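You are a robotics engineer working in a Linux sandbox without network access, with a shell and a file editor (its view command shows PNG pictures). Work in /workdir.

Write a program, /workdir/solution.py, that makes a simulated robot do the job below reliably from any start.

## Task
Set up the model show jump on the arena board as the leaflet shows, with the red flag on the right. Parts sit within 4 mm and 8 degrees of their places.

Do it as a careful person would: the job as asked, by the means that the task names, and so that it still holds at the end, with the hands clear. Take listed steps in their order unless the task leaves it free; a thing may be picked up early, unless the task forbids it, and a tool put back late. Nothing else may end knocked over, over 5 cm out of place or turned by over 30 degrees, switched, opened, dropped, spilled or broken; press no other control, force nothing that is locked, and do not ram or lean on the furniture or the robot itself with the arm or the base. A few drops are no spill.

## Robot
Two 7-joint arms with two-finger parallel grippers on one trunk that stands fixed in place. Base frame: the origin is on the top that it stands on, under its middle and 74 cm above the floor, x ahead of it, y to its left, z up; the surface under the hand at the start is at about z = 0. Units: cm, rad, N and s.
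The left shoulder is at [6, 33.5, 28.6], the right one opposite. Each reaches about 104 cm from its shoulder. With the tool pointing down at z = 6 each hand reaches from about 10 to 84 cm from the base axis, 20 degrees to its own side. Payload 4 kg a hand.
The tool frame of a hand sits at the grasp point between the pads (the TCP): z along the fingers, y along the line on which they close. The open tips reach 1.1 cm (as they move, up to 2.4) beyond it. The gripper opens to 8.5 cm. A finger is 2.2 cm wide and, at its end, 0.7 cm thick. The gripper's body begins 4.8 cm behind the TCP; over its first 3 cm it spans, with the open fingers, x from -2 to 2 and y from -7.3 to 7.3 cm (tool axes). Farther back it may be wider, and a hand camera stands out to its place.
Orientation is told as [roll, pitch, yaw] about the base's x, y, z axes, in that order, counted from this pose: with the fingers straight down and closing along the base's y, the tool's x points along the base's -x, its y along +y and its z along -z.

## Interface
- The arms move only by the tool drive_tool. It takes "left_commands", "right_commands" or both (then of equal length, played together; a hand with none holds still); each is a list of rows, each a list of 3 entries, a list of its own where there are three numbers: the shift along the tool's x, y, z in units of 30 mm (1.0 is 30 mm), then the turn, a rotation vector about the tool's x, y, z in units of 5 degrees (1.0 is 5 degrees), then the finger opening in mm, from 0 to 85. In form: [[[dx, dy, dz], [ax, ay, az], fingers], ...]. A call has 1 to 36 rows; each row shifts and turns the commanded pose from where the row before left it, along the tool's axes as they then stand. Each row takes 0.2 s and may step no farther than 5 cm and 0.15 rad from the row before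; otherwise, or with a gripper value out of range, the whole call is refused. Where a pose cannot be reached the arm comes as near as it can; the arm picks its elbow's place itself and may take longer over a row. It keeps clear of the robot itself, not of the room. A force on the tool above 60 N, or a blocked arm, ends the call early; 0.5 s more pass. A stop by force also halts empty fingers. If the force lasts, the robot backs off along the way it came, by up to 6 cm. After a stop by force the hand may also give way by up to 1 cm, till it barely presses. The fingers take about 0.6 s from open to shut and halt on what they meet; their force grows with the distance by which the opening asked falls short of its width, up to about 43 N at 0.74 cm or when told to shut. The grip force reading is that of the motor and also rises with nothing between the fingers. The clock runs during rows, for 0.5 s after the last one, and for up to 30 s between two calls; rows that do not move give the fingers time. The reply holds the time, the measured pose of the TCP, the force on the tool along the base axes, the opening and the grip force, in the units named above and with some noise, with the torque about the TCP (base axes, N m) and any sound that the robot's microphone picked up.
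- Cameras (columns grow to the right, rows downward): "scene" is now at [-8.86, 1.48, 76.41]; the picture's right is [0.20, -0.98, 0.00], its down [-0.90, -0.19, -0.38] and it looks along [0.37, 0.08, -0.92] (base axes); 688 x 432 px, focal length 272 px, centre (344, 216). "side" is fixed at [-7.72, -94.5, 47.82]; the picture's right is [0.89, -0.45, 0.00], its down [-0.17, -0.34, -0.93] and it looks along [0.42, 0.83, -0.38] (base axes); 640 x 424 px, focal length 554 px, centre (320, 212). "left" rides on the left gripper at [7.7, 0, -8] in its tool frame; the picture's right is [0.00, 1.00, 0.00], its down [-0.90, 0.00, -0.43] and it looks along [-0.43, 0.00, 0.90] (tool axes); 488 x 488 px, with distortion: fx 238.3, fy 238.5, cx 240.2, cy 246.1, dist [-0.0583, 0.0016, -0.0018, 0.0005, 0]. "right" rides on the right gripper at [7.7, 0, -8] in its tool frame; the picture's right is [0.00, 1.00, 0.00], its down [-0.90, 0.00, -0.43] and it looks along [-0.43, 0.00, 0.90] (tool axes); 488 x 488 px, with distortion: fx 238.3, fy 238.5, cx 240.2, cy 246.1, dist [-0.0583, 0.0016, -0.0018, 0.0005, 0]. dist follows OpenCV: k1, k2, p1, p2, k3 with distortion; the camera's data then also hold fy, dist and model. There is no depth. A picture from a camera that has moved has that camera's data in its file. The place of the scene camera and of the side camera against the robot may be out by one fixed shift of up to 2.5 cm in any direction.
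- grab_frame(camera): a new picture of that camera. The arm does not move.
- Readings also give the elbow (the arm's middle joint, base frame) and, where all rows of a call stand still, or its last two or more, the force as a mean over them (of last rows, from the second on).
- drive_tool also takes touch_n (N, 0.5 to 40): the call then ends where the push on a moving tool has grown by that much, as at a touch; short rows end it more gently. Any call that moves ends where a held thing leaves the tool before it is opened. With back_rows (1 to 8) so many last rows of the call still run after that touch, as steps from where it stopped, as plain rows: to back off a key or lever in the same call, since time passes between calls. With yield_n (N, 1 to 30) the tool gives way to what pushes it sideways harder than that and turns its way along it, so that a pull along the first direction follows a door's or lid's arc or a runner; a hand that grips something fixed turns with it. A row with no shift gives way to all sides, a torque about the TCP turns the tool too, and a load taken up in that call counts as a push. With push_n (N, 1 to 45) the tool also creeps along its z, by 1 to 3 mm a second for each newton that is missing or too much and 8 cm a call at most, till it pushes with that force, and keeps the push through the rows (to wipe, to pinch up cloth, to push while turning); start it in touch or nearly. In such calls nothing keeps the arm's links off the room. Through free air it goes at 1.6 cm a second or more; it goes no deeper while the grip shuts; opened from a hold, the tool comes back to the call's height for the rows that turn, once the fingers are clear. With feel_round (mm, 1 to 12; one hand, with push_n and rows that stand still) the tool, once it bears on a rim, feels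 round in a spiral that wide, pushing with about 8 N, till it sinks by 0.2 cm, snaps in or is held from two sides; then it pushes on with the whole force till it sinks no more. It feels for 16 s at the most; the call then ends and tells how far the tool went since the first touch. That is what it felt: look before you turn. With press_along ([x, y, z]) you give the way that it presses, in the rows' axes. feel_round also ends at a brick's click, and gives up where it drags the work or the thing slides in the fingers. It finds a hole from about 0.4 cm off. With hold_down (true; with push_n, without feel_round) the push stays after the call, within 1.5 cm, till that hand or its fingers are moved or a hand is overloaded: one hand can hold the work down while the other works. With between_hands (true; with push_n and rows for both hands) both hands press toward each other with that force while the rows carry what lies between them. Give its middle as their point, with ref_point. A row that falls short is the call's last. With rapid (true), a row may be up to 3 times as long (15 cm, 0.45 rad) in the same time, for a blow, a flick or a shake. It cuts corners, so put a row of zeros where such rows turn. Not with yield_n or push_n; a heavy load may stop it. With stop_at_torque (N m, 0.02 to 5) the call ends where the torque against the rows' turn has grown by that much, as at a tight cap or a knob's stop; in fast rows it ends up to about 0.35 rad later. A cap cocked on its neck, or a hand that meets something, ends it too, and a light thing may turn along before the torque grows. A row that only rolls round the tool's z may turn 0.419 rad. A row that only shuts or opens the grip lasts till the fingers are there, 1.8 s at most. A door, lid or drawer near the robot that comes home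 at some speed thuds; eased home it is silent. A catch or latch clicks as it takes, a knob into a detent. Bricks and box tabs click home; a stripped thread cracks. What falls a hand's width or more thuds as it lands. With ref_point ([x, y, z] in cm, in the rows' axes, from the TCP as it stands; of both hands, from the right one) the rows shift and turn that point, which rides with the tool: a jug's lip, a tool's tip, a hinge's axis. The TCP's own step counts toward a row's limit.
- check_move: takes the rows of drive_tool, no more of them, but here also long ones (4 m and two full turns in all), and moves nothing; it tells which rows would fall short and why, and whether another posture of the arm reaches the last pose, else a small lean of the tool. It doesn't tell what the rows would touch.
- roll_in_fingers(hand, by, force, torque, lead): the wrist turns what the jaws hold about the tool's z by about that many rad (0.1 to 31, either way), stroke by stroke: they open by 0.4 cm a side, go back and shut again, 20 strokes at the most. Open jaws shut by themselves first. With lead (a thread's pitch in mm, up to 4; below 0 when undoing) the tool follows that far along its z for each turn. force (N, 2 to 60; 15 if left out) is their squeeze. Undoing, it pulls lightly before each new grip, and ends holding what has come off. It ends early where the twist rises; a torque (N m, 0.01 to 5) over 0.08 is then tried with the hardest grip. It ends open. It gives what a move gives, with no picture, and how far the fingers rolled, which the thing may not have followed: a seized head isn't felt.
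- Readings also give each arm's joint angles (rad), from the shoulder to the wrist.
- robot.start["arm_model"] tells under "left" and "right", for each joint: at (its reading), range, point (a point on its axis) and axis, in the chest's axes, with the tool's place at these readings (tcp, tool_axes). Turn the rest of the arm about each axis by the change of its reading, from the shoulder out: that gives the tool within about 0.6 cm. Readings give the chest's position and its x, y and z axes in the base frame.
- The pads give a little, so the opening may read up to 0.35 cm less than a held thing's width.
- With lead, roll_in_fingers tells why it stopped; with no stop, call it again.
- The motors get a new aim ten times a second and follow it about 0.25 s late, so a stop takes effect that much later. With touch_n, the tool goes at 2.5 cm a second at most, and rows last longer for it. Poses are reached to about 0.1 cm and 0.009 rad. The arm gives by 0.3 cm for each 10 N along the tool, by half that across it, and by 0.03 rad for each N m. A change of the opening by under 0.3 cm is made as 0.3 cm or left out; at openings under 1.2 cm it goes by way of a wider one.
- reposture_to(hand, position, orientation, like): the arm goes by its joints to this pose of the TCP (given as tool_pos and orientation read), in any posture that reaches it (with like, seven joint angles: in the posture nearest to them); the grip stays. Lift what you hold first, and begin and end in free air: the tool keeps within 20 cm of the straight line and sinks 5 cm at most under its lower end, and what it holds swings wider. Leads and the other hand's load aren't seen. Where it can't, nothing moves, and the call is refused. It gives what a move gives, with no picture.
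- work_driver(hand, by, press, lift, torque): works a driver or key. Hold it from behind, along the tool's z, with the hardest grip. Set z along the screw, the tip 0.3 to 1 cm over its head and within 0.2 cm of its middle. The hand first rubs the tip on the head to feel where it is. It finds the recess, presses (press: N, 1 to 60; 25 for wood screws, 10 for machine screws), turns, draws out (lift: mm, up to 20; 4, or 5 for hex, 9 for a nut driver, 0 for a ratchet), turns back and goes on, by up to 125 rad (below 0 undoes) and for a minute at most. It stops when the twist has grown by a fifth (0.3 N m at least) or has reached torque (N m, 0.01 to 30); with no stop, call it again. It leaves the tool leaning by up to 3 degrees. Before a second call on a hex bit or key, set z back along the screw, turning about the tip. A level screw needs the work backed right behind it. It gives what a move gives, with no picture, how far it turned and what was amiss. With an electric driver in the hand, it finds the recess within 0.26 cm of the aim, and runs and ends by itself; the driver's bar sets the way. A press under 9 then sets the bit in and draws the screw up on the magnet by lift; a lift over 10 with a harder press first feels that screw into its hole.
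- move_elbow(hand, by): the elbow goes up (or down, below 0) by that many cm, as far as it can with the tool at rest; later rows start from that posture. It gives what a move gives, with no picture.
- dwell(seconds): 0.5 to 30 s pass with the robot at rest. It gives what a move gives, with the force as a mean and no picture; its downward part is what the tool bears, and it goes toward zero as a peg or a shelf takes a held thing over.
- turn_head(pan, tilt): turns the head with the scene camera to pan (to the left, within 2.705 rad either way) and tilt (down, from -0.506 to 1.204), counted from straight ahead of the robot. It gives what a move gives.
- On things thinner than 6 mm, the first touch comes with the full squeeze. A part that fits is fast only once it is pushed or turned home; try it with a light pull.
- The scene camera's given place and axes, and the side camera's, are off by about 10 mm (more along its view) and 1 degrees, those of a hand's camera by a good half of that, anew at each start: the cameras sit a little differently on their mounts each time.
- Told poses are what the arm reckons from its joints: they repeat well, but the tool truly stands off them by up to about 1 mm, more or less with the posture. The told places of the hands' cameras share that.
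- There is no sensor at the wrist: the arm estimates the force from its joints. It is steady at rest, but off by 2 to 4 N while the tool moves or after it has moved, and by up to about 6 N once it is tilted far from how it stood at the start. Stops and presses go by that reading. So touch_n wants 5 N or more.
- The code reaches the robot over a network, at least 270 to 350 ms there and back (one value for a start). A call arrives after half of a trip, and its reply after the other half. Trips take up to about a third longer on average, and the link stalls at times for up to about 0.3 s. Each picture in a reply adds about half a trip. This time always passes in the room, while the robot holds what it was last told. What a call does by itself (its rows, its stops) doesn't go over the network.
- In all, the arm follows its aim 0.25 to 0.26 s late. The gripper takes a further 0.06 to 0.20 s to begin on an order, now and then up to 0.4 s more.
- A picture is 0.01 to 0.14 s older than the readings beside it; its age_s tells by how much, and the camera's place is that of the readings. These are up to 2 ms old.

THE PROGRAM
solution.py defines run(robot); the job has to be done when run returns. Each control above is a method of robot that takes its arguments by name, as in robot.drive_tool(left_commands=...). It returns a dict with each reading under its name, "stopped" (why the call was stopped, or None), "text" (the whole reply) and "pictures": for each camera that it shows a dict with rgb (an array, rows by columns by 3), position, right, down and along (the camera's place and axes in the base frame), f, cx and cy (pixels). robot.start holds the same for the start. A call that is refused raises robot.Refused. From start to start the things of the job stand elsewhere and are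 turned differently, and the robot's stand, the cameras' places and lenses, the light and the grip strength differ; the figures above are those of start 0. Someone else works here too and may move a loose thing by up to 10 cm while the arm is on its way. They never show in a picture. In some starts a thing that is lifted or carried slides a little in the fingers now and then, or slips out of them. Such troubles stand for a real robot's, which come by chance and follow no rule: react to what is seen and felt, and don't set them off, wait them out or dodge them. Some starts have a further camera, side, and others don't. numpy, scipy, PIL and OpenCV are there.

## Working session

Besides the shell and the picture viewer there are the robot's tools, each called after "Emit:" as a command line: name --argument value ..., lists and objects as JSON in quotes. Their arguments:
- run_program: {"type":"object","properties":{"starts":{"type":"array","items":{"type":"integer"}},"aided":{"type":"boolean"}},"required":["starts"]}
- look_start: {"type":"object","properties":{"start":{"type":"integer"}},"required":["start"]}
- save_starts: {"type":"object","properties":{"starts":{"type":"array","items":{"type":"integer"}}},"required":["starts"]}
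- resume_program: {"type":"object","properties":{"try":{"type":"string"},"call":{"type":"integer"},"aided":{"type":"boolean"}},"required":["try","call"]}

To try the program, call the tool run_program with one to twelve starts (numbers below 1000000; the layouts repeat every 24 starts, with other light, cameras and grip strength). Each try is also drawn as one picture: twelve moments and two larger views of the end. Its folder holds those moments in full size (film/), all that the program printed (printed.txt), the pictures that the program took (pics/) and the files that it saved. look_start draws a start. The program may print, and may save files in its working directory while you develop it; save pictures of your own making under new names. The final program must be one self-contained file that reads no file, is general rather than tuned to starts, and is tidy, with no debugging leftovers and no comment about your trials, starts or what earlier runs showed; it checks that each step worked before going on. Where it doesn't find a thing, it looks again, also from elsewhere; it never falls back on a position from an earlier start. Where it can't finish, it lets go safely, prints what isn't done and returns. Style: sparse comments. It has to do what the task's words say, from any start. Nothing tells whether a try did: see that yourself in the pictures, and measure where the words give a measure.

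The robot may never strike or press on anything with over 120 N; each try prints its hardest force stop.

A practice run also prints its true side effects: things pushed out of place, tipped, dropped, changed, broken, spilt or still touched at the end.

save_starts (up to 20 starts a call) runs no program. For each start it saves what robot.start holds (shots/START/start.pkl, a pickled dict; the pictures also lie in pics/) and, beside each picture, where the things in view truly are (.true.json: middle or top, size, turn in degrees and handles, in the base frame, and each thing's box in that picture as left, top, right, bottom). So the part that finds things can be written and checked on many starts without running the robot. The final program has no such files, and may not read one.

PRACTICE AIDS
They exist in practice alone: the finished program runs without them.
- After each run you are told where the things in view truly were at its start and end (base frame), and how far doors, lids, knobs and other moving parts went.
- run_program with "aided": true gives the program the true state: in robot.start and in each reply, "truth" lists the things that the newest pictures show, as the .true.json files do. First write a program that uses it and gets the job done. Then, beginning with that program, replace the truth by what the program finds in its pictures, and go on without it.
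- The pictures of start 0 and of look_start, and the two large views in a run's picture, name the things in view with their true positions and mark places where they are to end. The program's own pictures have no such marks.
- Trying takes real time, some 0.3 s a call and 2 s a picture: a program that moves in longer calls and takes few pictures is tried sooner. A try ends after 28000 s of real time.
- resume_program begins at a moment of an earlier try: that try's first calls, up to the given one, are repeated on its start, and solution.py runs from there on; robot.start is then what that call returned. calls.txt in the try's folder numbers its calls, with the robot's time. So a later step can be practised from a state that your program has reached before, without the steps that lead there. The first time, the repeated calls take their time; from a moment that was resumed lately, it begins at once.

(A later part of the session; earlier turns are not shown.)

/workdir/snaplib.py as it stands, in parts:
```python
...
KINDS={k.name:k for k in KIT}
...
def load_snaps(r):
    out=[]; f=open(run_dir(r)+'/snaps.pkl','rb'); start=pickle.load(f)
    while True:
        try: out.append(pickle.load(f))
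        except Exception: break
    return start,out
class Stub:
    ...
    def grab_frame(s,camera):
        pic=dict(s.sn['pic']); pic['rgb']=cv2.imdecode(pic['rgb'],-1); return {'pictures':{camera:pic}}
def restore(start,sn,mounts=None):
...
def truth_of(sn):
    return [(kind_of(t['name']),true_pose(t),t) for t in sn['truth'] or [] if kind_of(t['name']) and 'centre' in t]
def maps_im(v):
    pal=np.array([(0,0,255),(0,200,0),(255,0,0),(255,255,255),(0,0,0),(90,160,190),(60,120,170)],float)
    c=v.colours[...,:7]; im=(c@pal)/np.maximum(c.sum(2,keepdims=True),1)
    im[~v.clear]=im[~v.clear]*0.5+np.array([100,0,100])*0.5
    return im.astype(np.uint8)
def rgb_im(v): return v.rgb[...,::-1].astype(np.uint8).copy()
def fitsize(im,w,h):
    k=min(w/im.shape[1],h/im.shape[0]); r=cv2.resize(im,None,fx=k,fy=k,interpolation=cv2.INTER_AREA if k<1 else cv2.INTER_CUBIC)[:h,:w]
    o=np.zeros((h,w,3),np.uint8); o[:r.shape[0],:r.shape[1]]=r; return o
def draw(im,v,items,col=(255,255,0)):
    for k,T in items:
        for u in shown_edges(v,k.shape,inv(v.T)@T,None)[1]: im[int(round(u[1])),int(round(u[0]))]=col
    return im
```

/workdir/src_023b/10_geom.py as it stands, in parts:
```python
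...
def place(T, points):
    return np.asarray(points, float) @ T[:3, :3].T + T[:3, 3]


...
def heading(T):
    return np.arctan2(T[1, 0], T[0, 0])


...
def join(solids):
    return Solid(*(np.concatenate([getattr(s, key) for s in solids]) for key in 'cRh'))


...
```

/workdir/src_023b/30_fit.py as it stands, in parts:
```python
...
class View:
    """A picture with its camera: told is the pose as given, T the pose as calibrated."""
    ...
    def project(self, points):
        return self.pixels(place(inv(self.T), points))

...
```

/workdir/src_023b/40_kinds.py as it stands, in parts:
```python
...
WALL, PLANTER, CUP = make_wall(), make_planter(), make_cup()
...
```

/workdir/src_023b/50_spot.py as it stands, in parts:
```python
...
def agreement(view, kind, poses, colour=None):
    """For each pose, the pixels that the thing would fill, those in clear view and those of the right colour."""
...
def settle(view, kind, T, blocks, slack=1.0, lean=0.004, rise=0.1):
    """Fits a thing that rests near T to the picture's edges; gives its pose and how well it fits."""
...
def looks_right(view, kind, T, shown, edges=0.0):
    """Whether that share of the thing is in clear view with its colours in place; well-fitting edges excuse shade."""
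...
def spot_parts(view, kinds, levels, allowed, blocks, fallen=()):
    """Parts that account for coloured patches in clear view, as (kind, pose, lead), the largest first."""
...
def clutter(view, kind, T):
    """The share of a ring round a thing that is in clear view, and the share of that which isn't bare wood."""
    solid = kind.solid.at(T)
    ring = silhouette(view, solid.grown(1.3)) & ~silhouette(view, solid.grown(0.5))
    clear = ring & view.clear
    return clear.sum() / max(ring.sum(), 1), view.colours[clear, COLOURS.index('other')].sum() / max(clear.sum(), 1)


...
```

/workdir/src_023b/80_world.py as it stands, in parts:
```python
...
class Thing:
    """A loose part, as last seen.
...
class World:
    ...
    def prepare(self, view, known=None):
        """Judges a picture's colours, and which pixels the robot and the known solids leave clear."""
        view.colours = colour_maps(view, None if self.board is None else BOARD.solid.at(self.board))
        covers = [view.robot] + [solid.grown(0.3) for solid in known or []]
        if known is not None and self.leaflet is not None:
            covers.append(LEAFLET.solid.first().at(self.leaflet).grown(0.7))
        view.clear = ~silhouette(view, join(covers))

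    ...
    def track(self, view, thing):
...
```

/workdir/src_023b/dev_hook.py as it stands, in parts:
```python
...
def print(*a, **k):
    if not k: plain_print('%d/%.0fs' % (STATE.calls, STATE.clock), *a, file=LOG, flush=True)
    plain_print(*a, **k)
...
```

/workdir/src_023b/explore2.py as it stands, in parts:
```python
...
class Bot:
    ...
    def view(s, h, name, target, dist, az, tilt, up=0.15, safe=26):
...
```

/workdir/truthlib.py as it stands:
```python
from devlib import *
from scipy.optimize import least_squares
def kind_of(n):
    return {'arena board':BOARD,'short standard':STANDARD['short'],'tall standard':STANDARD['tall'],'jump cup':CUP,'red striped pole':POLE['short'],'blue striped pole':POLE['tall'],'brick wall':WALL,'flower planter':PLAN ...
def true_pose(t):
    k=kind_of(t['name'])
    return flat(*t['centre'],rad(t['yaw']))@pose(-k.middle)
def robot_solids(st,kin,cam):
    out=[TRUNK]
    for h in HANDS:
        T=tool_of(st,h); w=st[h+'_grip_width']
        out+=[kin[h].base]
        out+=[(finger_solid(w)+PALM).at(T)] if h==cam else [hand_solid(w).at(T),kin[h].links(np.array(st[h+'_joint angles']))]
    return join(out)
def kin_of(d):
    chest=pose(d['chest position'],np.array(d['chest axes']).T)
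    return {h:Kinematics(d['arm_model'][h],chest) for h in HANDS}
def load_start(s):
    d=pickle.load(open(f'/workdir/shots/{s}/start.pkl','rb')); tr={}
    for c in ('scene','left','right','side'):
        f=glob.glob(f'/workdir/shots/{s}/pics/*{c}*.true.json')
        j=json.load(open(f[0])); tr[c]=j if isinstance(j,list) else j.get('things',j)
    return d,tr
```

```bash
cd /workdir && export OMP_NUM_THREADS=1 && grep -v "drive\|repos" runs/043_start1400/log.txt | awk -F/ '$1>=25 && $1<=120' | grep "observe\|PIC" | cut -c1-150 | head -60; python - <<'E'
from snaplib import *
start,S=load_snaps('runs/043_start1400')
ims=[]
for i,sn in enumerate(S[:40]):
    for t in sn['truth'] or []:
        if t['name']=='brick wall':
            print(i,sn['call'],sn['cam'],t['centre'],t['yaw'],t['tilt'],t.get('box'))
            job,arm,v=restore(start,sn); im=rgb_im(v); cv2.putText(im,str(i),(5,25),0,1,(255,0,255),2); ims.append(fitsize(im,470,400))
ims=ims[:12]
while len(ims)%4: ims.append(ims[0]*0)
cv2.imwrite('v/a.png',np.vstack([np.hstack(ims[i:i+4]) for i in range(0,len(ims),4)]))
E
```

```text
26/80s PIC 7 right persist>calibrate>look_from
28/85s PIC 8 right persist>calibrate>look_from
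37/102s PIC 9 scene _run_code><module>>survey
37/102s observe ('lack', ['wall', 'planter', 'short standard', 'tall standard', 'cup', 'red pole', 'blue pole', 'red flag'], [('cup', '[ 37.  -25.1   
37/102s observe ('lack', ['wall', 'tall standard', 'cup', 'red flag'], [('white flag', '[50.34 -6.32  0.  ] y-115.1 t0.0', 0.27, 1.0), ('cup', '[ 41.9
37/102s observe ('lack', ['wall', 'tall standard', 'cup', 'red flag'], [('planter', '[ 25.07 -16.02   0.  ] y-40.9 t0.0', 0.3, 1.0)]) (0.7s)
37/102s observe ('lack', ['wall', 'tall standard', 'cup', 'red flag'], [('short standard', '[40.95 25.89  0.5 ] y8.8 t0.0', 0.15, 1.0), ('tall standar
37/102s observe ('lack', ['wall', 'tall standard', 'cup', 'red flag'], [('cup', '[ 36.95 -25.14   0.  ] y-73.1 t0.0', 0.22, 1.0), ('short standard', '
37/102s observe ('lack', ['wall', 'tall standard', 'cup', 'red flag'], [('blue pole', '[28.47 44.7   1.79] y69.6 t0.0', 0.38, 1.0), ('red pole', '[23.
37/102s observe ('lack', ['wall', 'tall standard', 'cup', 'red flag'], [('cup', '[ 36.96 -25.27   0.  ] y-72.4 t0.0', 0.27, 1.0), ('cup', '[ 41.91 -12
37/102s observe ('lack', ['wall', 'tall standard', 'cup', 'red flag'], [('short standard', '[41.15 25.87  0.49] y8.6 t0.0', 0.19, 1.0), ('tall standar
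37/102s observe ('lack', ['wall'], [('tall standard', '[41.17 42.75  0.5 ] y-81.4 t0.0', 1.28, 1.0), ('red flag', '[ 47.18 -31.38   0.  ] y169.5 t0.0'
39/126s PIC 10 right search>look_at>look_from
39/126s observe ('lack', ['wall'], []) (0.2s)
41/130s PIC 11 right search>look_at>look_from
41/130s observe ('lack', ['wall'], []) (0.2s)
49/148s PIC 12 right search>look_at>look_from
49/148s observe ('lack', [], [('white flag', '[50.33 -6.32  0.  ] y-114.8 t0.1', 0.59, 0.98), ('blue pole', '[28.39 44.6   1.75] y69.6 t0.0', 0.43, 1.
53/167s PIC 13 left _run_code><module>>approach
53/167s observe ('lack', ['wall'], [('blue pole', '[28.33 44.65  1.75] y69.6 t0.0', 0.38, 1.0), ('red pole', '[23.54 46.38  1.7 ] y69.6 t0.0', 0.46, 1
55/174s PIC 14 left search>look_at>look_from
55/174s observe ('lack', ['wall'], [('short standard', '[41.03 25.79  0.54] y-0.8 t0.2', 0.15, 1.0), ('blue pole', '[28.39 44.6   1.76] y69.5 t0.0', 0
57/181s PIC 15 left search>look_at>look_from
57/181s observe ('lack', ['wall'], [('blue pole', '[28.45 44.67  1.77] y69.6 t0.0', 0.2, 1.0), ('red pole', '[23.73 46.38  1.7 ] y69.7 t0.1', 0.2, 1.0
59/187s PIC 16 left search>look_at>look_from
59/187s observe ('lack', ['wall'], [('tall standard', '[41.11 42.67  0.58] y-91.3 t0.1', 0.19, 1.0)]) (2.1s)
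61/196s PIC 17 left search>look_at>look_from
61/196s observe ('lack', ['wall'], [('blue pole', '[28.5  44.6   1.77] y69.8 t0.0', 0.16, 1.0), ('red pole', '[23.8  46.33  1.75] y69.8 t0.1', 0.16, 1
63/205s PIC 18 left search>look_at>look_from
63/205s observe ('lack', ['wall'], [('tall standard', '[41.06 42.59  0.56] y-91.9 t0.2', 0.2, 1.0)]) (2.7s)
65/212s PIC 19 left search>look_at>look_from
65/212s observe ('lack', [], [('white flag', '[50.39 -6.49  0.  ] y-115.6 t0.1', 0.49, 1.0), ('short standard', '[41.01 25.77  0.55] y-1.0 t0.2', 0.15
67/218s PIC 20 left find>examine>look_from
69/226s PIC 21 left find>examine>look_from
71/231s PIC 22 left find>examine>look_from
73/237s PIC 23 left find>examine>look_from
75/244s PIC 24 left find>examine>look_from
77/252s PIC 25 scene approach>find>look_over_all
77/252s observe ('lack', [], [('red flag', '[ 47.17 -31.35   0.  ] y169.3 t0.0', 1.28, 0.2), ('cup', '[ 36.32 -36.32   0.  ] y-8.0 t0.0', 1.25, 0.85),
81/285s PIC 26 left find>examine>look_from
87/309s PIC 27 right find>examine>look_from
89/312s PIC 28 right find>examine>look_from
91/320s PIC 29 right find>examine>look_from
93/326s PIC 30 right find>examine>look_from
96/343s PIC 31 right search>look_at>look_from
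96/343s observe ('lack', ['wall'], [('short standard', '[41.02 25.83  0.55] y-1.4 t0.2', 0.17, 1.0)]) (1.2s)
99/357s PIC 32 right search>look_at>look_from
99/357s observe ('lack', ['wall'], [('blue pole', '[28.48 44.6   1.8 ] y69.6 t0.1', 0.2, 1.0), ('red pole', '[23.81 46.42  1.73] y69.6 t0.1', 0.2, 1.0
103/377s PIC 33 left search>look_at>look_from
103/377s observe ('lack', ['wall'], []) (1.8s)
105/383s PIC 34 left search>look_at>look_from
105/383s observe ('lack', ['wall'], [('tall standard', '[41.07 42.59  0.56] y-91.3 t0.2', 0.17, 1.0)]) (2.3s)
107/390s PIC 35 left search>look_at>look_from
107/390s observe ('lack', ['wall'], []) (1.9s)
109/400s PIC 36 left search>look_at>look_from
109/400s observe ('lack', ['short standard'], [('short standard', '[ 47.99 -15.56   0.54] y-96.3 t0.0', 0.43, 'DOUBT'), ('white flag', '[50.32 -6.35  
111/407s PIC 37 left find>examine>look_from
114/420s PIC 38 left find>examine>look_from
116/428s PIC 39 left find>examine>look_from
120/449s PIC 40 right _run_code><module>>approach
0 1 scene [58.3, -16.3, 2.5] -5.0 0 None
1 5 left [58.3, -16.3, 2.5] -5.0 0 None
2 7 left [58.3, -16.3, 2.5] -5.0 0 None
3 9 left [58.3, -16.3, 2.5] -5.0 0 None
4 12 left [58.3, -16.3, 2.5] -5.0 0 None
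5 15 right [58.3, -16.3, 2.5] -5.0 0 None
6 24 right [58.3, -16.3, 2.5] -5.0 0 None
7 26 right [58.3, -16.3, 2.5] -5.0 0 None
8 28 right [58.3, -16.3, 2.5] -5.0 0 None
9 37 scene [58.3, -16.3, 2.5] -5.0 0 None
10 39 right [58.3, -16.3, 2.5] -5.0 0 None
11 41 right [58.3, -16.3, 2.5] -5.0 0 None
12 49 right [58.3, -16.3, 2.5] -5.0 0 None
13 53 left [58.3, -16.3, 2.5] -5.0 0 None
14 55 left [58.3, -16.3, 2.5] -5.0 0 None
15 57 left [58.3, -16.3, 2.5] -5.0 0 None
16 59 left [58.3, -16.3, 2.5] -5.0 0 None
17 61 left [58.3, -16.3, 2.5] -5.0 0 None
18 63 left [58.3, -16.3, 2.5] -5.0 0 None
19 65 left [58.3, -16.3, 2.5] -5.0 0 None
20 67 left [58.3, -16.3, 2.5] -5.0 0 None
21 69 left [58.3, -16.3, 2.5] -5.0 0 None
22 71 left [58.3, -16.3, 2.5] -5.0 0 None
23 73 left [58.3, -16.3, 2.5] -5.0 0 None
24 75 left [58.3, -16.3, 2.5] -5.0 0 None
25 77 scene [58.3, -16.3, 2.5] -5.0 0 None
26 81 left [58.3, -16.3, 2.5] -5.0 0 None
27 87 right [58.3, -16.3, 2.5] -5.0 0 None
28 89 right [58.3, -16.3, 2.5] -5.0 0 None
29 91 right [58.3, -16.3, 2.5] -5.0 0 None
30 93 right [58.3, -16.3, 2.5] -5.0 0 None
31 96 right [58.3, -16.3, 2.5] -5.0 0 None
32 99 right [58.3, -16.3, 2.5] -5.0 0 None
33 103 left [58.3, -16.3, 2.5] -5.0 0 None
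34 105 left [58.3, -16.3, 2.5] -5.0 0 None
35 107 left [58.3, -16.3, 2.5] -5.0 0 None
36 109 left [58.3, -16.3, 2.5] -5.0 0 None
37 111 left [58.3, -16.3, 2.5] -5.0 0 None
38 114 left [58.3, -16.3, 2.5] -5.0 0 None
39 116 left [58.3, -16.3, 2.5] -5.0 0 None
```

View /workdir/v/a.png

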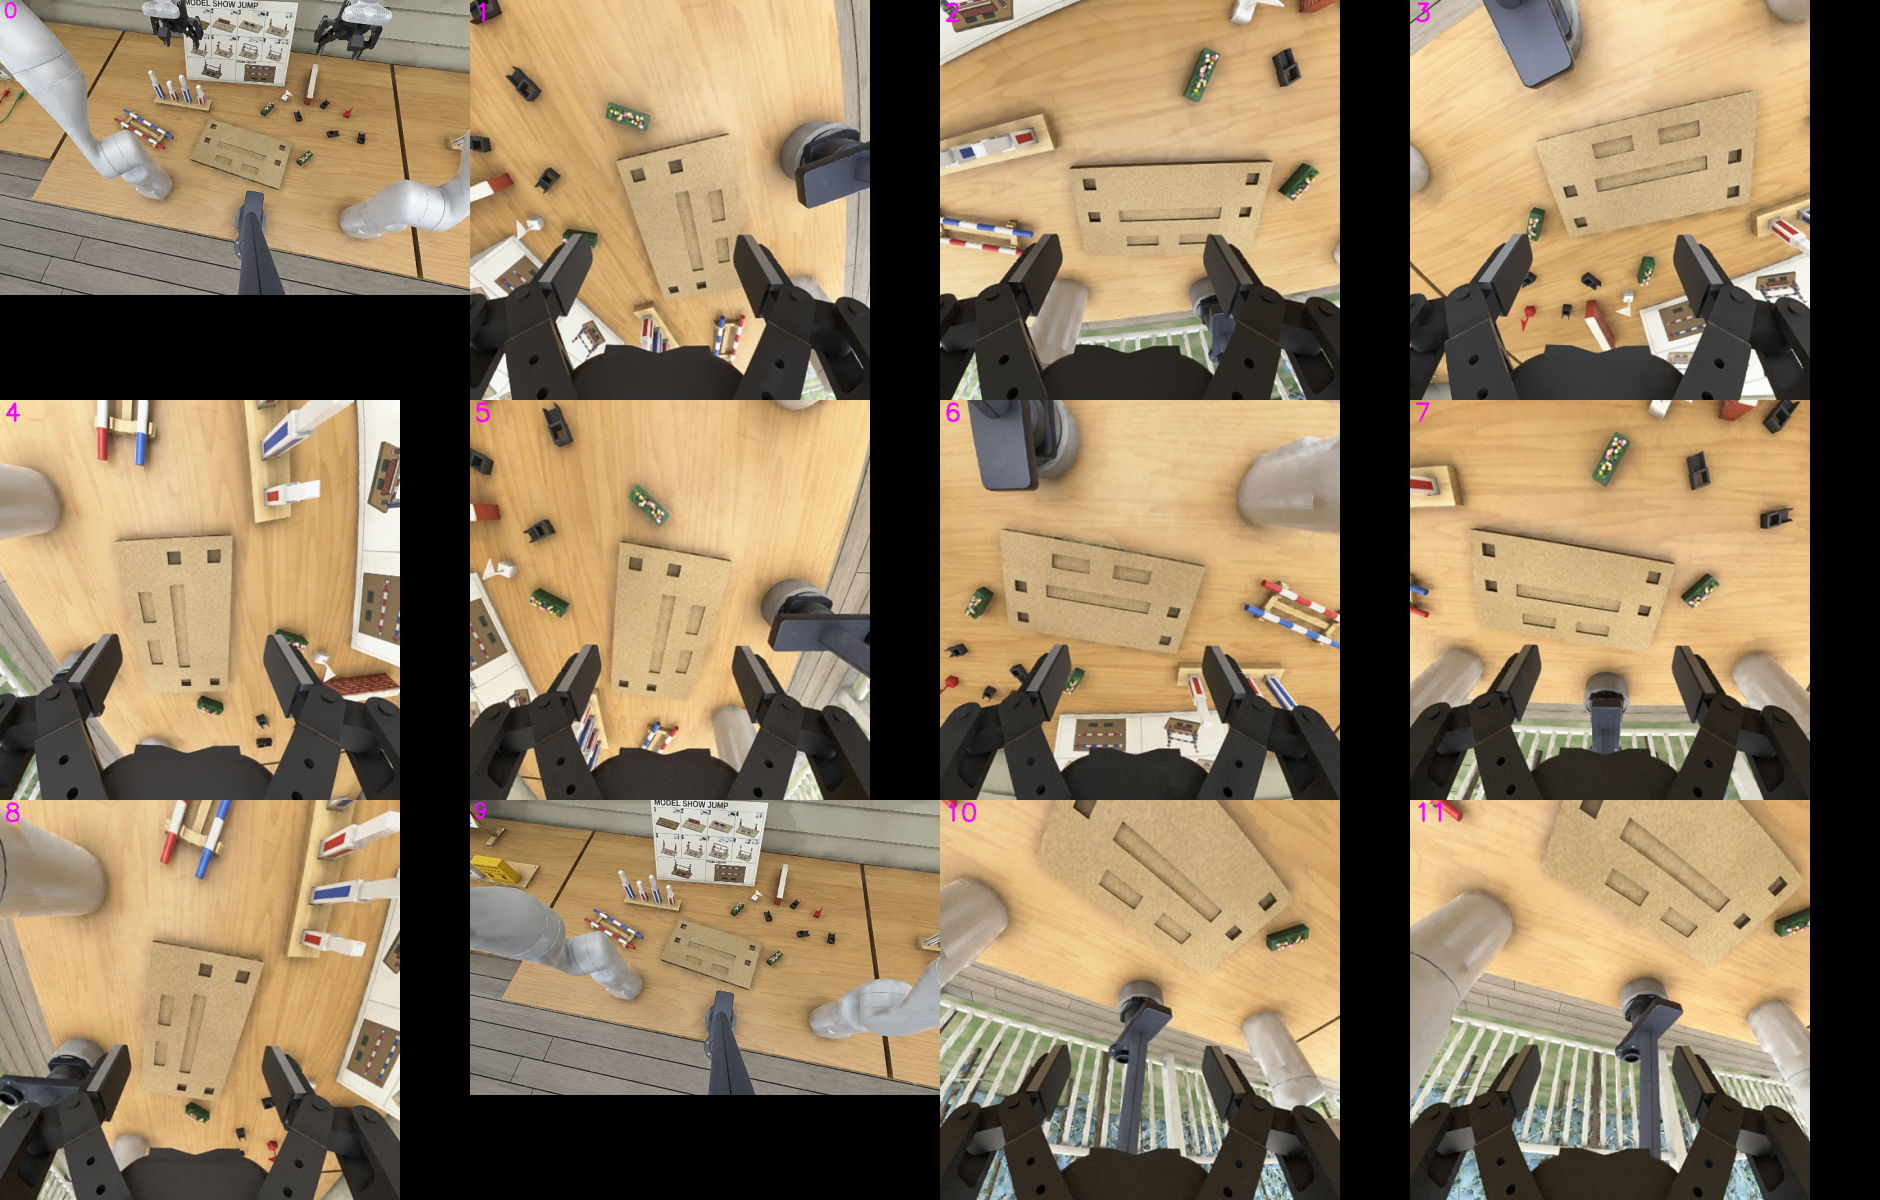

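```bash
cd /workdir && export OMP_NUM_THREADS=1 && cat > y3.py <<'E'
from snaplib import *
start,S=load_snaps('runs/043_start1400')
ims=[]
for i in (9,12,3):
    job,arm,v=restore(start,S[i],S[12]); w=job.world
    if i==9: v=View(job.robot.grab_frame('scene')['pictures']['scene'],S[12]['scene_mount']); v.slop=0.8; v.robot=job.view.robot
    w.board=S[12]['board']; w.house=S[12]['house']; w.leaflet=S[12]['leaflet']
    w.loose=[Thing(KINDS[k],T,e) for k,T,e,d in S[12]['loose']]
    w.prepare(v,[])
    for t in w.loose: w.track(v,t)
    T0=[T for k,T,_ in truth_of(S[i]) if k is WALL][0]
    blocks=join([v.robot]+[t.solid for t in w.loose])
    T,e=settle(v,WALL,T0,blocks,0.7)
    print(i,'true: edges %.2f'%e,agreement(v,WALL,T),[agreement(v,WALL,T,c) for c in set(WALL.colours)],looks_right(v,WALL,T,0.4,0.7),looks_right(v,WALL,T,0.45,e),clutter(v,WALL,T))
    m=maps_im(v)
    P=spot_parts(v,[WALL],w.levels,w.on_bench,blocks)
    for k,T,l in P: print('  found',T[:3,3],np.degrees(heading(T)),l,settle(v,WALL,T,blocks,0.3)[1],agreement(v,WALL,T),clutter(v,WALL,T))
    im=draw(rgb_im(v),v,[(k,T) for k,T,_ in P])
    c=v.project(place(P[0][1] if P else T0,WALL.middle)).astype(int); x,y=np.clip(c-60,0,v.size-120).astype(int)
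    ims.append(np.vstack([fitsize(a[y:y+120,x:x+120],500,500) for a in (im,m)]))
cv2.imwrite('v/a.png',np.hstack(ims))
E
python y3.py
```

```text
9 true: edges 0.92 (array([501.938]), array([172.628]), array([172.628])) [(array([99.518]), array([0.]), array([0.])), (array([402.421]), array([172.628]), array([172.628]))] False False (np.float64(0.5598086124401914), np.float64(0.0))
12 true: edges 0.00 (array([11555.515]), array([0.]), array([0.])) [(array([6910.803]), array([0.]), array([0.])), (array([4644.712]), array([0.]), array([0.]))] False False (np.float64(0.0), np.float32(0.0))
  found [46.513 45.545 -0.011] -122.51801331839502 1.0 0.51492536 (array([653.766]), array([0.]), array([0.])) (np.float64(0.32098765432098764), np.float64(0.023144296499399038))
3 true: edges 0.80 (array([1597.594]), array([124.727]), array([124.727])) [(array([973.497]), array([124.727]), array([124.727])), (array([624.098]), array([0.]), array([0.]))] False False (np.float64(0.1401792991035045), np.float64(0.0))
```

View /workdir/v/a.png

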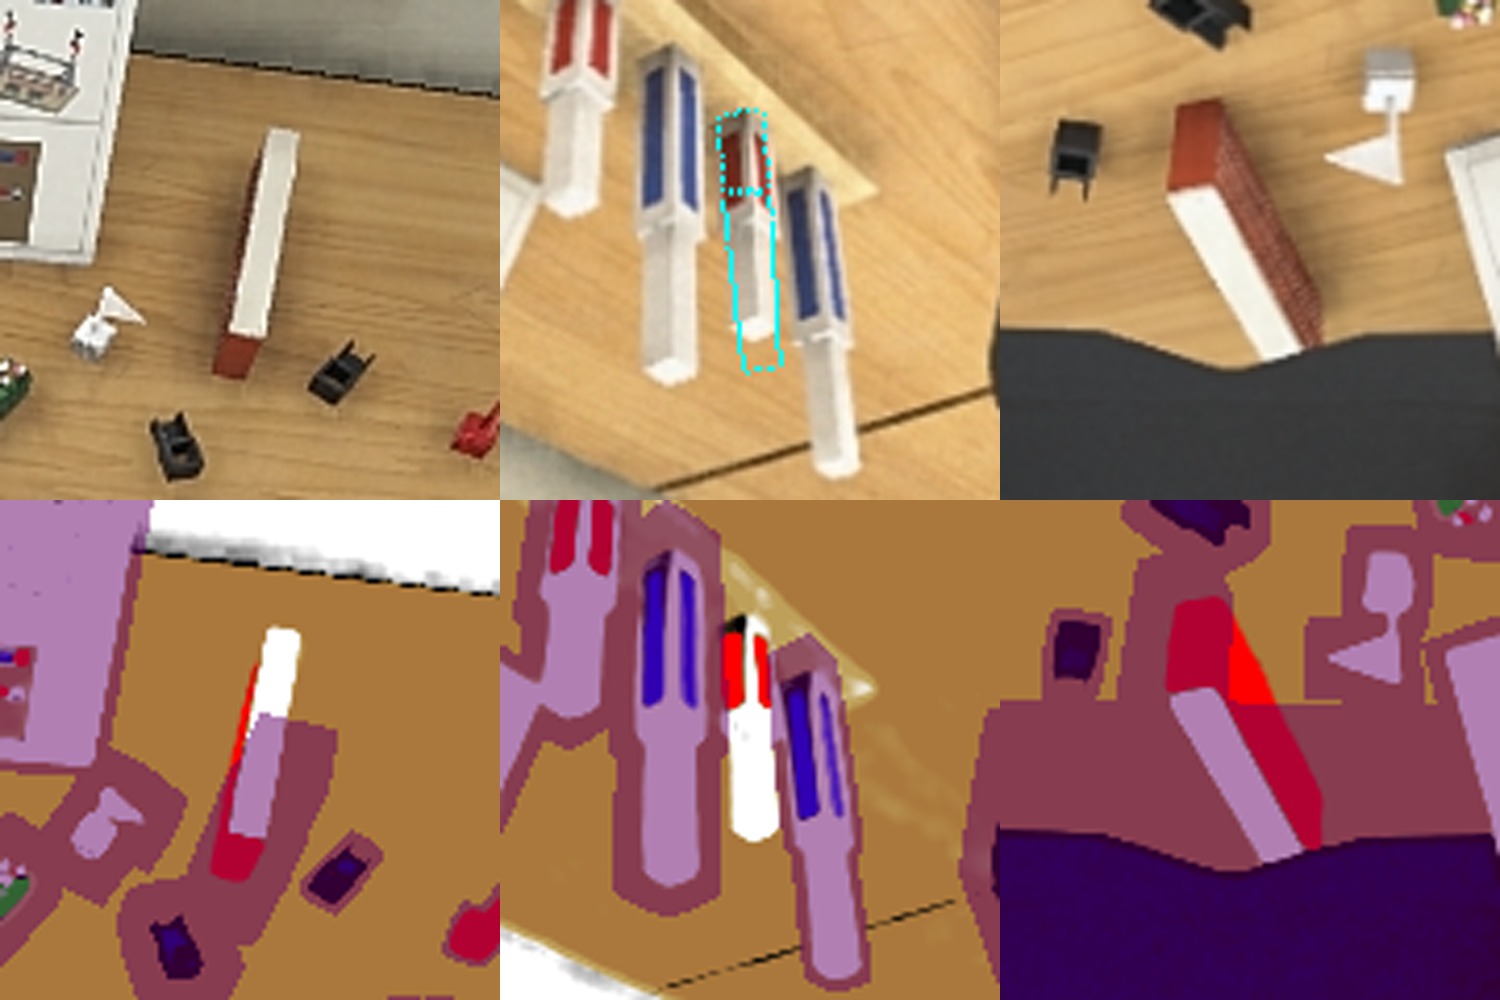

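```bash
cd /workdir && grep -c "missed" runs/0[34]*/printed.txt | grep -v ":0"; for r in 1402 1408 1410; do grep -v "repos\|PIC" runs/043_start$r/log.txt | grep -B9 -A3 "fingers missed" | cut -c1-210; echo; done
```

```text
runs/030_start1011/printed.txt:1
runs/030_start1021/printed.txt:1
runs/030_start1023/printed.txt:1
runs/030_start1026/printed.txt:2
runs/031_start1112/printed.txt:1
runs/031_start1117/printed.txt:1
runs/031_start1120/printed.txt:1
runs/031_start1122/printed.txt:1
runs/036_start1205/printed.txt:1
runs/036_start1209/printed.txt:1
runs/037_start1232/printed.txt:1
runs/037_start1239/printed.txt:1
runs/037_start1244/printed.txt:1
runs/037_start1246/printed.txt:1
runs/038_start1302/printed.txt:1
runs/038_start1304/printed.txt:1
runs/038_start1305/printed.txt:1
runs/043_start1402/printed.txt:1
runs/043_start1408/printed.txt:1
runs/043_start1410/printed.txt:2
60/199s     drive l park>travel 31 [ 1.44 58.41 49.98] y100.1 t0.0 err [-0.03 -0.19 -0.02] 0.13 w 3.04 F [-0.6, 1.4, -0.2] q [-0.6 -0.2  0.9  1.3  0.2  1.9 -0.3]  
67/214s     drive r approach>travel 1 [11.88 11.95 11.13] y-70.9 t0.2 err [-0.    0.   -0.05] 0.22 w 7.52 F [1.1, -1.2, -1.2] q [ 1.4  0.6 -0.   1.8  0.   0.8 -2.7]  
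68/214s observe ('lack', [], [('planter', '[11.96 12.01  0.  ] y-159.8 t0.0', 0.11, 1.0)]) (0.1s)
68/214s choose ('planter', '[11.96 12.01  0.  ] y-159.8 t0.0', 'right', 'w', 6.0, '[11.96 12.01  2.68] y-69.8 t0.0', 'the right planter', 'cost -0.5') (0.3s)
69/217s     drive r <module>>take 3 [11.94 11.99 11.24] y-69.9 t0.2 err [-0.02 -0.02  0.06] 0.20 w 7.52 F [0.2, -0.6, -2.2] q [ 1.4  0.6 -0.   1.8  0.   0.8 -2.7]  
70/221s     drive r take>move 19 [11.99 12.01  2.65] y-69.9 t0.0 err [ 0.03  0.   -0.03] 0.09 w 7.52 F [-0.2, -1.5, 1.2] q [ 1.4  0.7  0.   1.8 -0.   0.6 -2.7]  
71/223s     drive r take>set_fingers 3 [11.99 12.02  2.67] y-69.9 t0.1 err [ 0.02  0.01 -0.  ] 0.15 w 5.2 F [-0.2, -1.5, 1.2] q [ 1.4  0.7  0.   1.8 -0.   0.6 -2.7]  
72/225s     drive r take>set_fingers 3 [11.99 12.02  2.67] y-69.9 t0.2 err [ 0.02  0.01 -0.  ] 0.15 w 7.52 F [-0.2, -1.6, 1.2] q [ 1.4  0.7  0.   1.8 -0.   0.6 -2.7]  
73/226s     drive r take>move 3 [11.97 11.99 11.23] y-69.9 t0.2 err [ 0.01 -0.02  0.05] 0.20 w 7.52 F [-0.3, -0.5, -1.1] q [ 1.4  0.6  0.   1.8 -0.   0.8 -2.6]  
73/226s Trying again: the fingers missed the planter.
73/226s choose ('planter', '[28.28 -4.06  0.  ] y-110.9 t0.0', 'right', 'w', 6.0, '[28.28 -4.06  2.68] y-20.9 t0.0', 'the right planter', 'cost 0.3') (0.2s)
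74/230s     drive r approach>travel 11 [28.31 -4.   11.17] y-20.9 t0.1 err [ 0.03  0.06 -0.01] 0.13 w 7.52 F [-1.9, -0.8, 0.5] q [ 0.7  0.4 -0.2  2.1  0.2  0.7 -1.4]  
75/230s observe ('lack', [], [('cup', '[38.33 -0.77  0.  ] y-120.5 t0.0', 0.1, 1.0), ('planter', '[28.19 -4.06  0.  ] y-110.9 t0.0', 0.11, 1.0), ('white flag', '[ 34.17 -10.84   0.  ] y45.2 t0.0', 0.09, 1.0)]) 

93/272s choose ('planter', '[ 16.96 -12.99   0.  ] y-160.9 t0.0', 'left', 'w', 6.0, '[ 16.96 -12.99   2.68] y-70.9 t0.0', 'the left planter', 'cost 1.9') (0.5s)
94/280s     drive l approach>travel 29 [ 16.91 -12.94  11.19] y-71.0 t0.1 err [-0.05  0.05  0.01] 0.17 w 6.8 F [-1.8, 0.6, 0.9] q [ 1.   0.7 -0.5  1.7  0.4  0.9 -0.4]  
95/280s observe ('lack', [], [('planter', '[ 16.91 -12.9    0.  ] y-160.2 t0.1', 0.11, 1.0), ('cup', '[ 19.65 -18.82   0.  ] y-59.6 t0.0', 0.1, 1.0)]) (0.3s)
95/280s choose ('planter', '[ 16.91 -12.9    0.  ] y-160.2 t0.1', 'left', 'w', 6.0, '[ 16.91 -12.9    2.68] y-70.2 t0.0', 'the left planter', 'cost 0.8') (0.3s)
96/283s     drive l <module>>take 3 [ 16.94 -12.96  11.22] y-70.1 t0.1 err [ 0.03 -0.06  0.04] 0.15 w 6.8 F [-2.1, 0.8, 1.5] q [ 1.   0.7 -0.5  1.7  0.4  0.9 -0.4]  
97/287s     drive l take>move 19 [ 16.88 -12.87   2.75] y-70.1 t0.1 err [-0.03  0.03  0.07] 0.09 w 6.8 F [-2.7, 1.5, 1.7] q [ 1.1  0.8 -0.4  1.8  0.5  0.7 -0.5]  
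98/289s     drive l take>set_fingers 3 [ 16.87 -12.86   2.67] y-70.1 t0.1 err [-0.03  0.03 -0.03] 0.06 w 5.18 F [-0.8, -0.3, 3.0] q [ 1.1  0.8 -0.4  1.8  0.5  0.7 -0.5]  
99/291s     drive l take>set_fingers 3 [ 16.87 -12.86   2.67] y-70.1 t0.1 err [-0.02  0.02 -0.02] 0.04 w 6.8 F [-0.9, -0.3, 2.9] q [ 1.1  0.8 -0.4  1.8  0.5  0.7 -0.5]  
100/292s     drive l take>move 3 [ 16.95 -12.93  11.25] y-70.1 t0.1 err [ 0.04 -0.03  0.07] 0.15 w 6.8 F [1.8, 0.0, -1.4] q [ 1.   0.7 -0.5  1.7  0.4  0.9 -0.5]  
100/292s Trying again: the fingers missed the planter.
100/292s choose ('planter', '[ 16.91 -12.9    0.  ] y-160.2 t0.1', 'left', 'w', 6.0, '[ 16.91 -12.9    2.68] y109.8 t0.0', 'the left planter', 'cost 2.2') (0.6s)
106/308s     drive l approach>travel 1 [ 16.88 -12.88  11.21] y109.9 t0.2 err [-0.03  0.02  0.03] 0.20 w 6.8 F [-1.5, 0.3, -1.5] q [ 0.8  0.8 -0.8  1.7  0.7  1.   2.5]  
107/308s observe ('lack', [], [('planter', '[12.33 -4.18  0.  ] y10.7 t0.0', 0.1, 1.0)]) (0.4s)

64/173s choose ('planter', '[ 50.62 -19.92   0.  ] y-88.2 t0.0', 'right', 'w', 6.0, '[ 50.62 -19.92   2.68] y1.8 t0.0', 'the left planter', 'cost -0.2') (0.2s)
65/176s     drive r <module>>take 3 [ 50.64 -19.91  11.19] y2.1 t0.2 err [0.02 0.01 0.01] 0.34 w 7.56 F [0.3, 0.2, -0.9] q [ 0.7  0.7  0.7  1.7 -0.5  0.9  0.2]  
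66/181s     drive r take>move 19 [ 50.59 -19.97   2.61] y1.6 t0.3 err [-0.03 -0.05 -0.07] 0.39 w 7.56 F [0.9, 0.9, 1.5] q [ 0.7  0.8  0.6  1.8 -0.7  0.8  0.3]  
67/182s     drive r take>set_fingers 3 [ 50.6  -19.95   2.66] y1.6 t0.2 err [-0.01 -0.01 -0.  ] 0.23 w 6.01 F [0.9, 0.9, 1.5] q [ 0.7  0.8  0.6  1.8 -0.7  0.8  0.3]  
68/182s grip fit 0.27 moved [-0.    0.04 -0.01] [-0.  0. -0.]
68/182s grip fit 0.29 moved [-0.01 -0.03  0.01] [ 0. -0. -0.]
68/182s grip fit 0.29 moved [-0.   -0.01 -0.  ] [ 0.  0. -0.]
69/185s     drive r take>set_fingers 3 [ 50.6  -19.96   2.61] y1.6 t0.2 err [-0.01 -0.02 -0.05] 0.16 w 7.49 F [0.7, 0.7, 1.1] q [ 0.7  0.8  0.6  1.8 -0.7  0.7  0.3]  
70/186s     drive r take>move 3 [ 50.57 -19.94  11.21] y2.2 t0.1 err [-0.05 -0.02  0.03] 0.40 w 7.49 F [0.3, -0.5, 0.1] q [ 0.7  0.7  0.7  1.7 -0.5  0.9  0.2]  
70/186s Trying again: the fingers missed the planter.
70/186s choose ('planter', '[ 50.62 -19.92   0.  ] y-88.2 t0.0', 'right', 'w', 6.0, '[ 50.62 -19.92   2.68] y-178.2 t0.0', 'the left planter', 'cost 1.1') (0.4s)
71/193s     drive r approach>travel 30 [ 50.62 -19.89  11.2 ] y-178.1 t0.3 err [0.   0.03 0.02] 0.29 w 7.49 F [-0.9, -0.1, 1.2] q [ 0.2  0.6 -0.1  1.7  0.1  0.8  2.8]  
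72/193s observe ('lack', [], [('planter', '[ 50.66 -19.88   0.  ] y-87.9 t0.0', 0.11, 1.0), ('red flag', '[ 51.54 -10.42   0.  ] y-59.8 t0.0', 0.14, 1.0), ('cup', '[ 42.13 -27.03   0.  ] y-115.2 t0.0', 0.11, 0.
--
196/471s choose ('cup', '[15.2 -2.5  0. ] y-101.7 t0.0', 'left', 'w', 4.29, '[14.98 -3.53  2.45] y-11.7 t0.0', 'the cup on the right short standard', 'cost 0.4') (0.2s)
197/475s     drive l approach>travel 13 [15.02 -3.64 10.99] y-11.7 t0.3 err [ 0.04 -0.11  0.04] 0.30 w 5.81 F [-0.7, -0.5, 0.4] q [ 1.1  0.5 -0.4  2.   0.3  0.7 -1.4]  
198/475s observe ('lack', [], [('cup', '[ 19.48 -17.16   0.  ] y-34.9 t0.0', 0.13, 1.0), ('cup', '[15.22 -2.56  0.  ] y-101.3 t0.0', 0.11, 1.0)]) (0.6s)
198/475s choose ('cup', '[15.22 -2.56  0.  ] y-101.3 t0.0', 'left', 'w', 4.29, '[15.01 -3.6   2.45] y-11.3 t0.0', 'the cup on the right short standard', 'cost -0.3') (0.2s)
199/478s     drive l <module>>take 3 [15.04 -3.61 11.  ] y-11.2 t0.3 err [ 0.03 -0.01  0.05] 0.35 w 5.81 F [-0.2, -0.2, 0.3] q [ 1.1  0.5 -0.4  2.   0.3  0.7 -1.4]  
200/482s     drive l take>move 19 [14.98 -3.63  2.38] y-11.2 t0.2 err [-0.03 -0.03 -0.07] 0.24 w 5.81 F [-0.1, -1.0, 0.6] q [ 1.2  0.7 -0.2  2.1  0.4  0.4 -1.5]  
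201/484s     drive l take>set_fingers 3 [14.99 -3.61  2.37] y-11.2 t0.3 err [-0.01 -0.   -0.06] 0.34 w 3.46 F [-0.5, -0.8, 0.6] q [ 1.1  0.7 -0.2  2.1  0.4  0.4 -1.5]  
202/486s     drive l take>set_fingers 3 [14.99 -3.61  2.37] y-11.2 t0.3 err [-0.01 -0.   -0.04] 0.24 w 5.81 F [-0.5, -0.7, 0.7] q [ 1.1  0.7 -0.2  2.1  0.4  0.4 -1.5]  
203/487s     drive l take>move 3 [15.01 -3.64 11.01] y-11.2 t0.3 err [-0.   -0.04  0.06] 0.27 w 5.81 F [0.0, 0.2, 0.8] q [ 1.   0.5 -0.4  2.   0.3  0.7 -1.4]  
203/487s Trying again: the fingers missed the cup.
203/487s choose ('cup', '[ 19.48 -17.16   0.  ] y-34.9 t0.0', 'left', 'w', 4.29, '[ 20.34 -17.76   2.45] y55.1 t0.0', 'the cup on the right short standard', 'cost 0.6') (0.2s)
204/490s     drive l approach>travel 11 [ 20.37 -17.83  10.89] y54.9 t0.1 err [ 0.03 -0.07 -0.06] 0.28 w 5.81 F [0.4, 0.0, 0.4] q [ 1.3  0.7 -0.   1.5  0.   0.9 -2.3]  
205/490s observe ('lack', [], [('cup', '[ 19.56 -17.09   0.  ] y-34.3 t0.1', 0.1, 1.0), ('cup', '[ 29.83 -26.35   0.  ] y-44.2 t0.0', 0.16, 1.0), ('cup', '[13.17 -9.76  0.  ] y-104.3 t0.0', 0.13, 0.78)]) (1.1s)
```

```bash
cd /workdir && wc -l src/* && tail -5 /tmp/fd3_flag.log /tmp/fd3_cup.log; pgrep -af fdrop3
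```

```text
   188 src/10_geom.py
   121 src/20_arm.py
   222 src/30_fit.py
   159 src/40_kinds.py
   367 src/50_spot.py
    75 src/55_tumble.py
   199 src/60_motion.py
   164 src/70_plan.py
   345 src/80_world.py
   679 src/90_job.py
    24 src/dev_drop.py
    79 src/dev_hook.py
    25 src/dev_resume.py
    52 src/explore2.py
    62 src/explore_base.py
    33 src/x_small.py
     1 src/x_survey.py
  2795 totaltail: option used in invalid context -- 5
```

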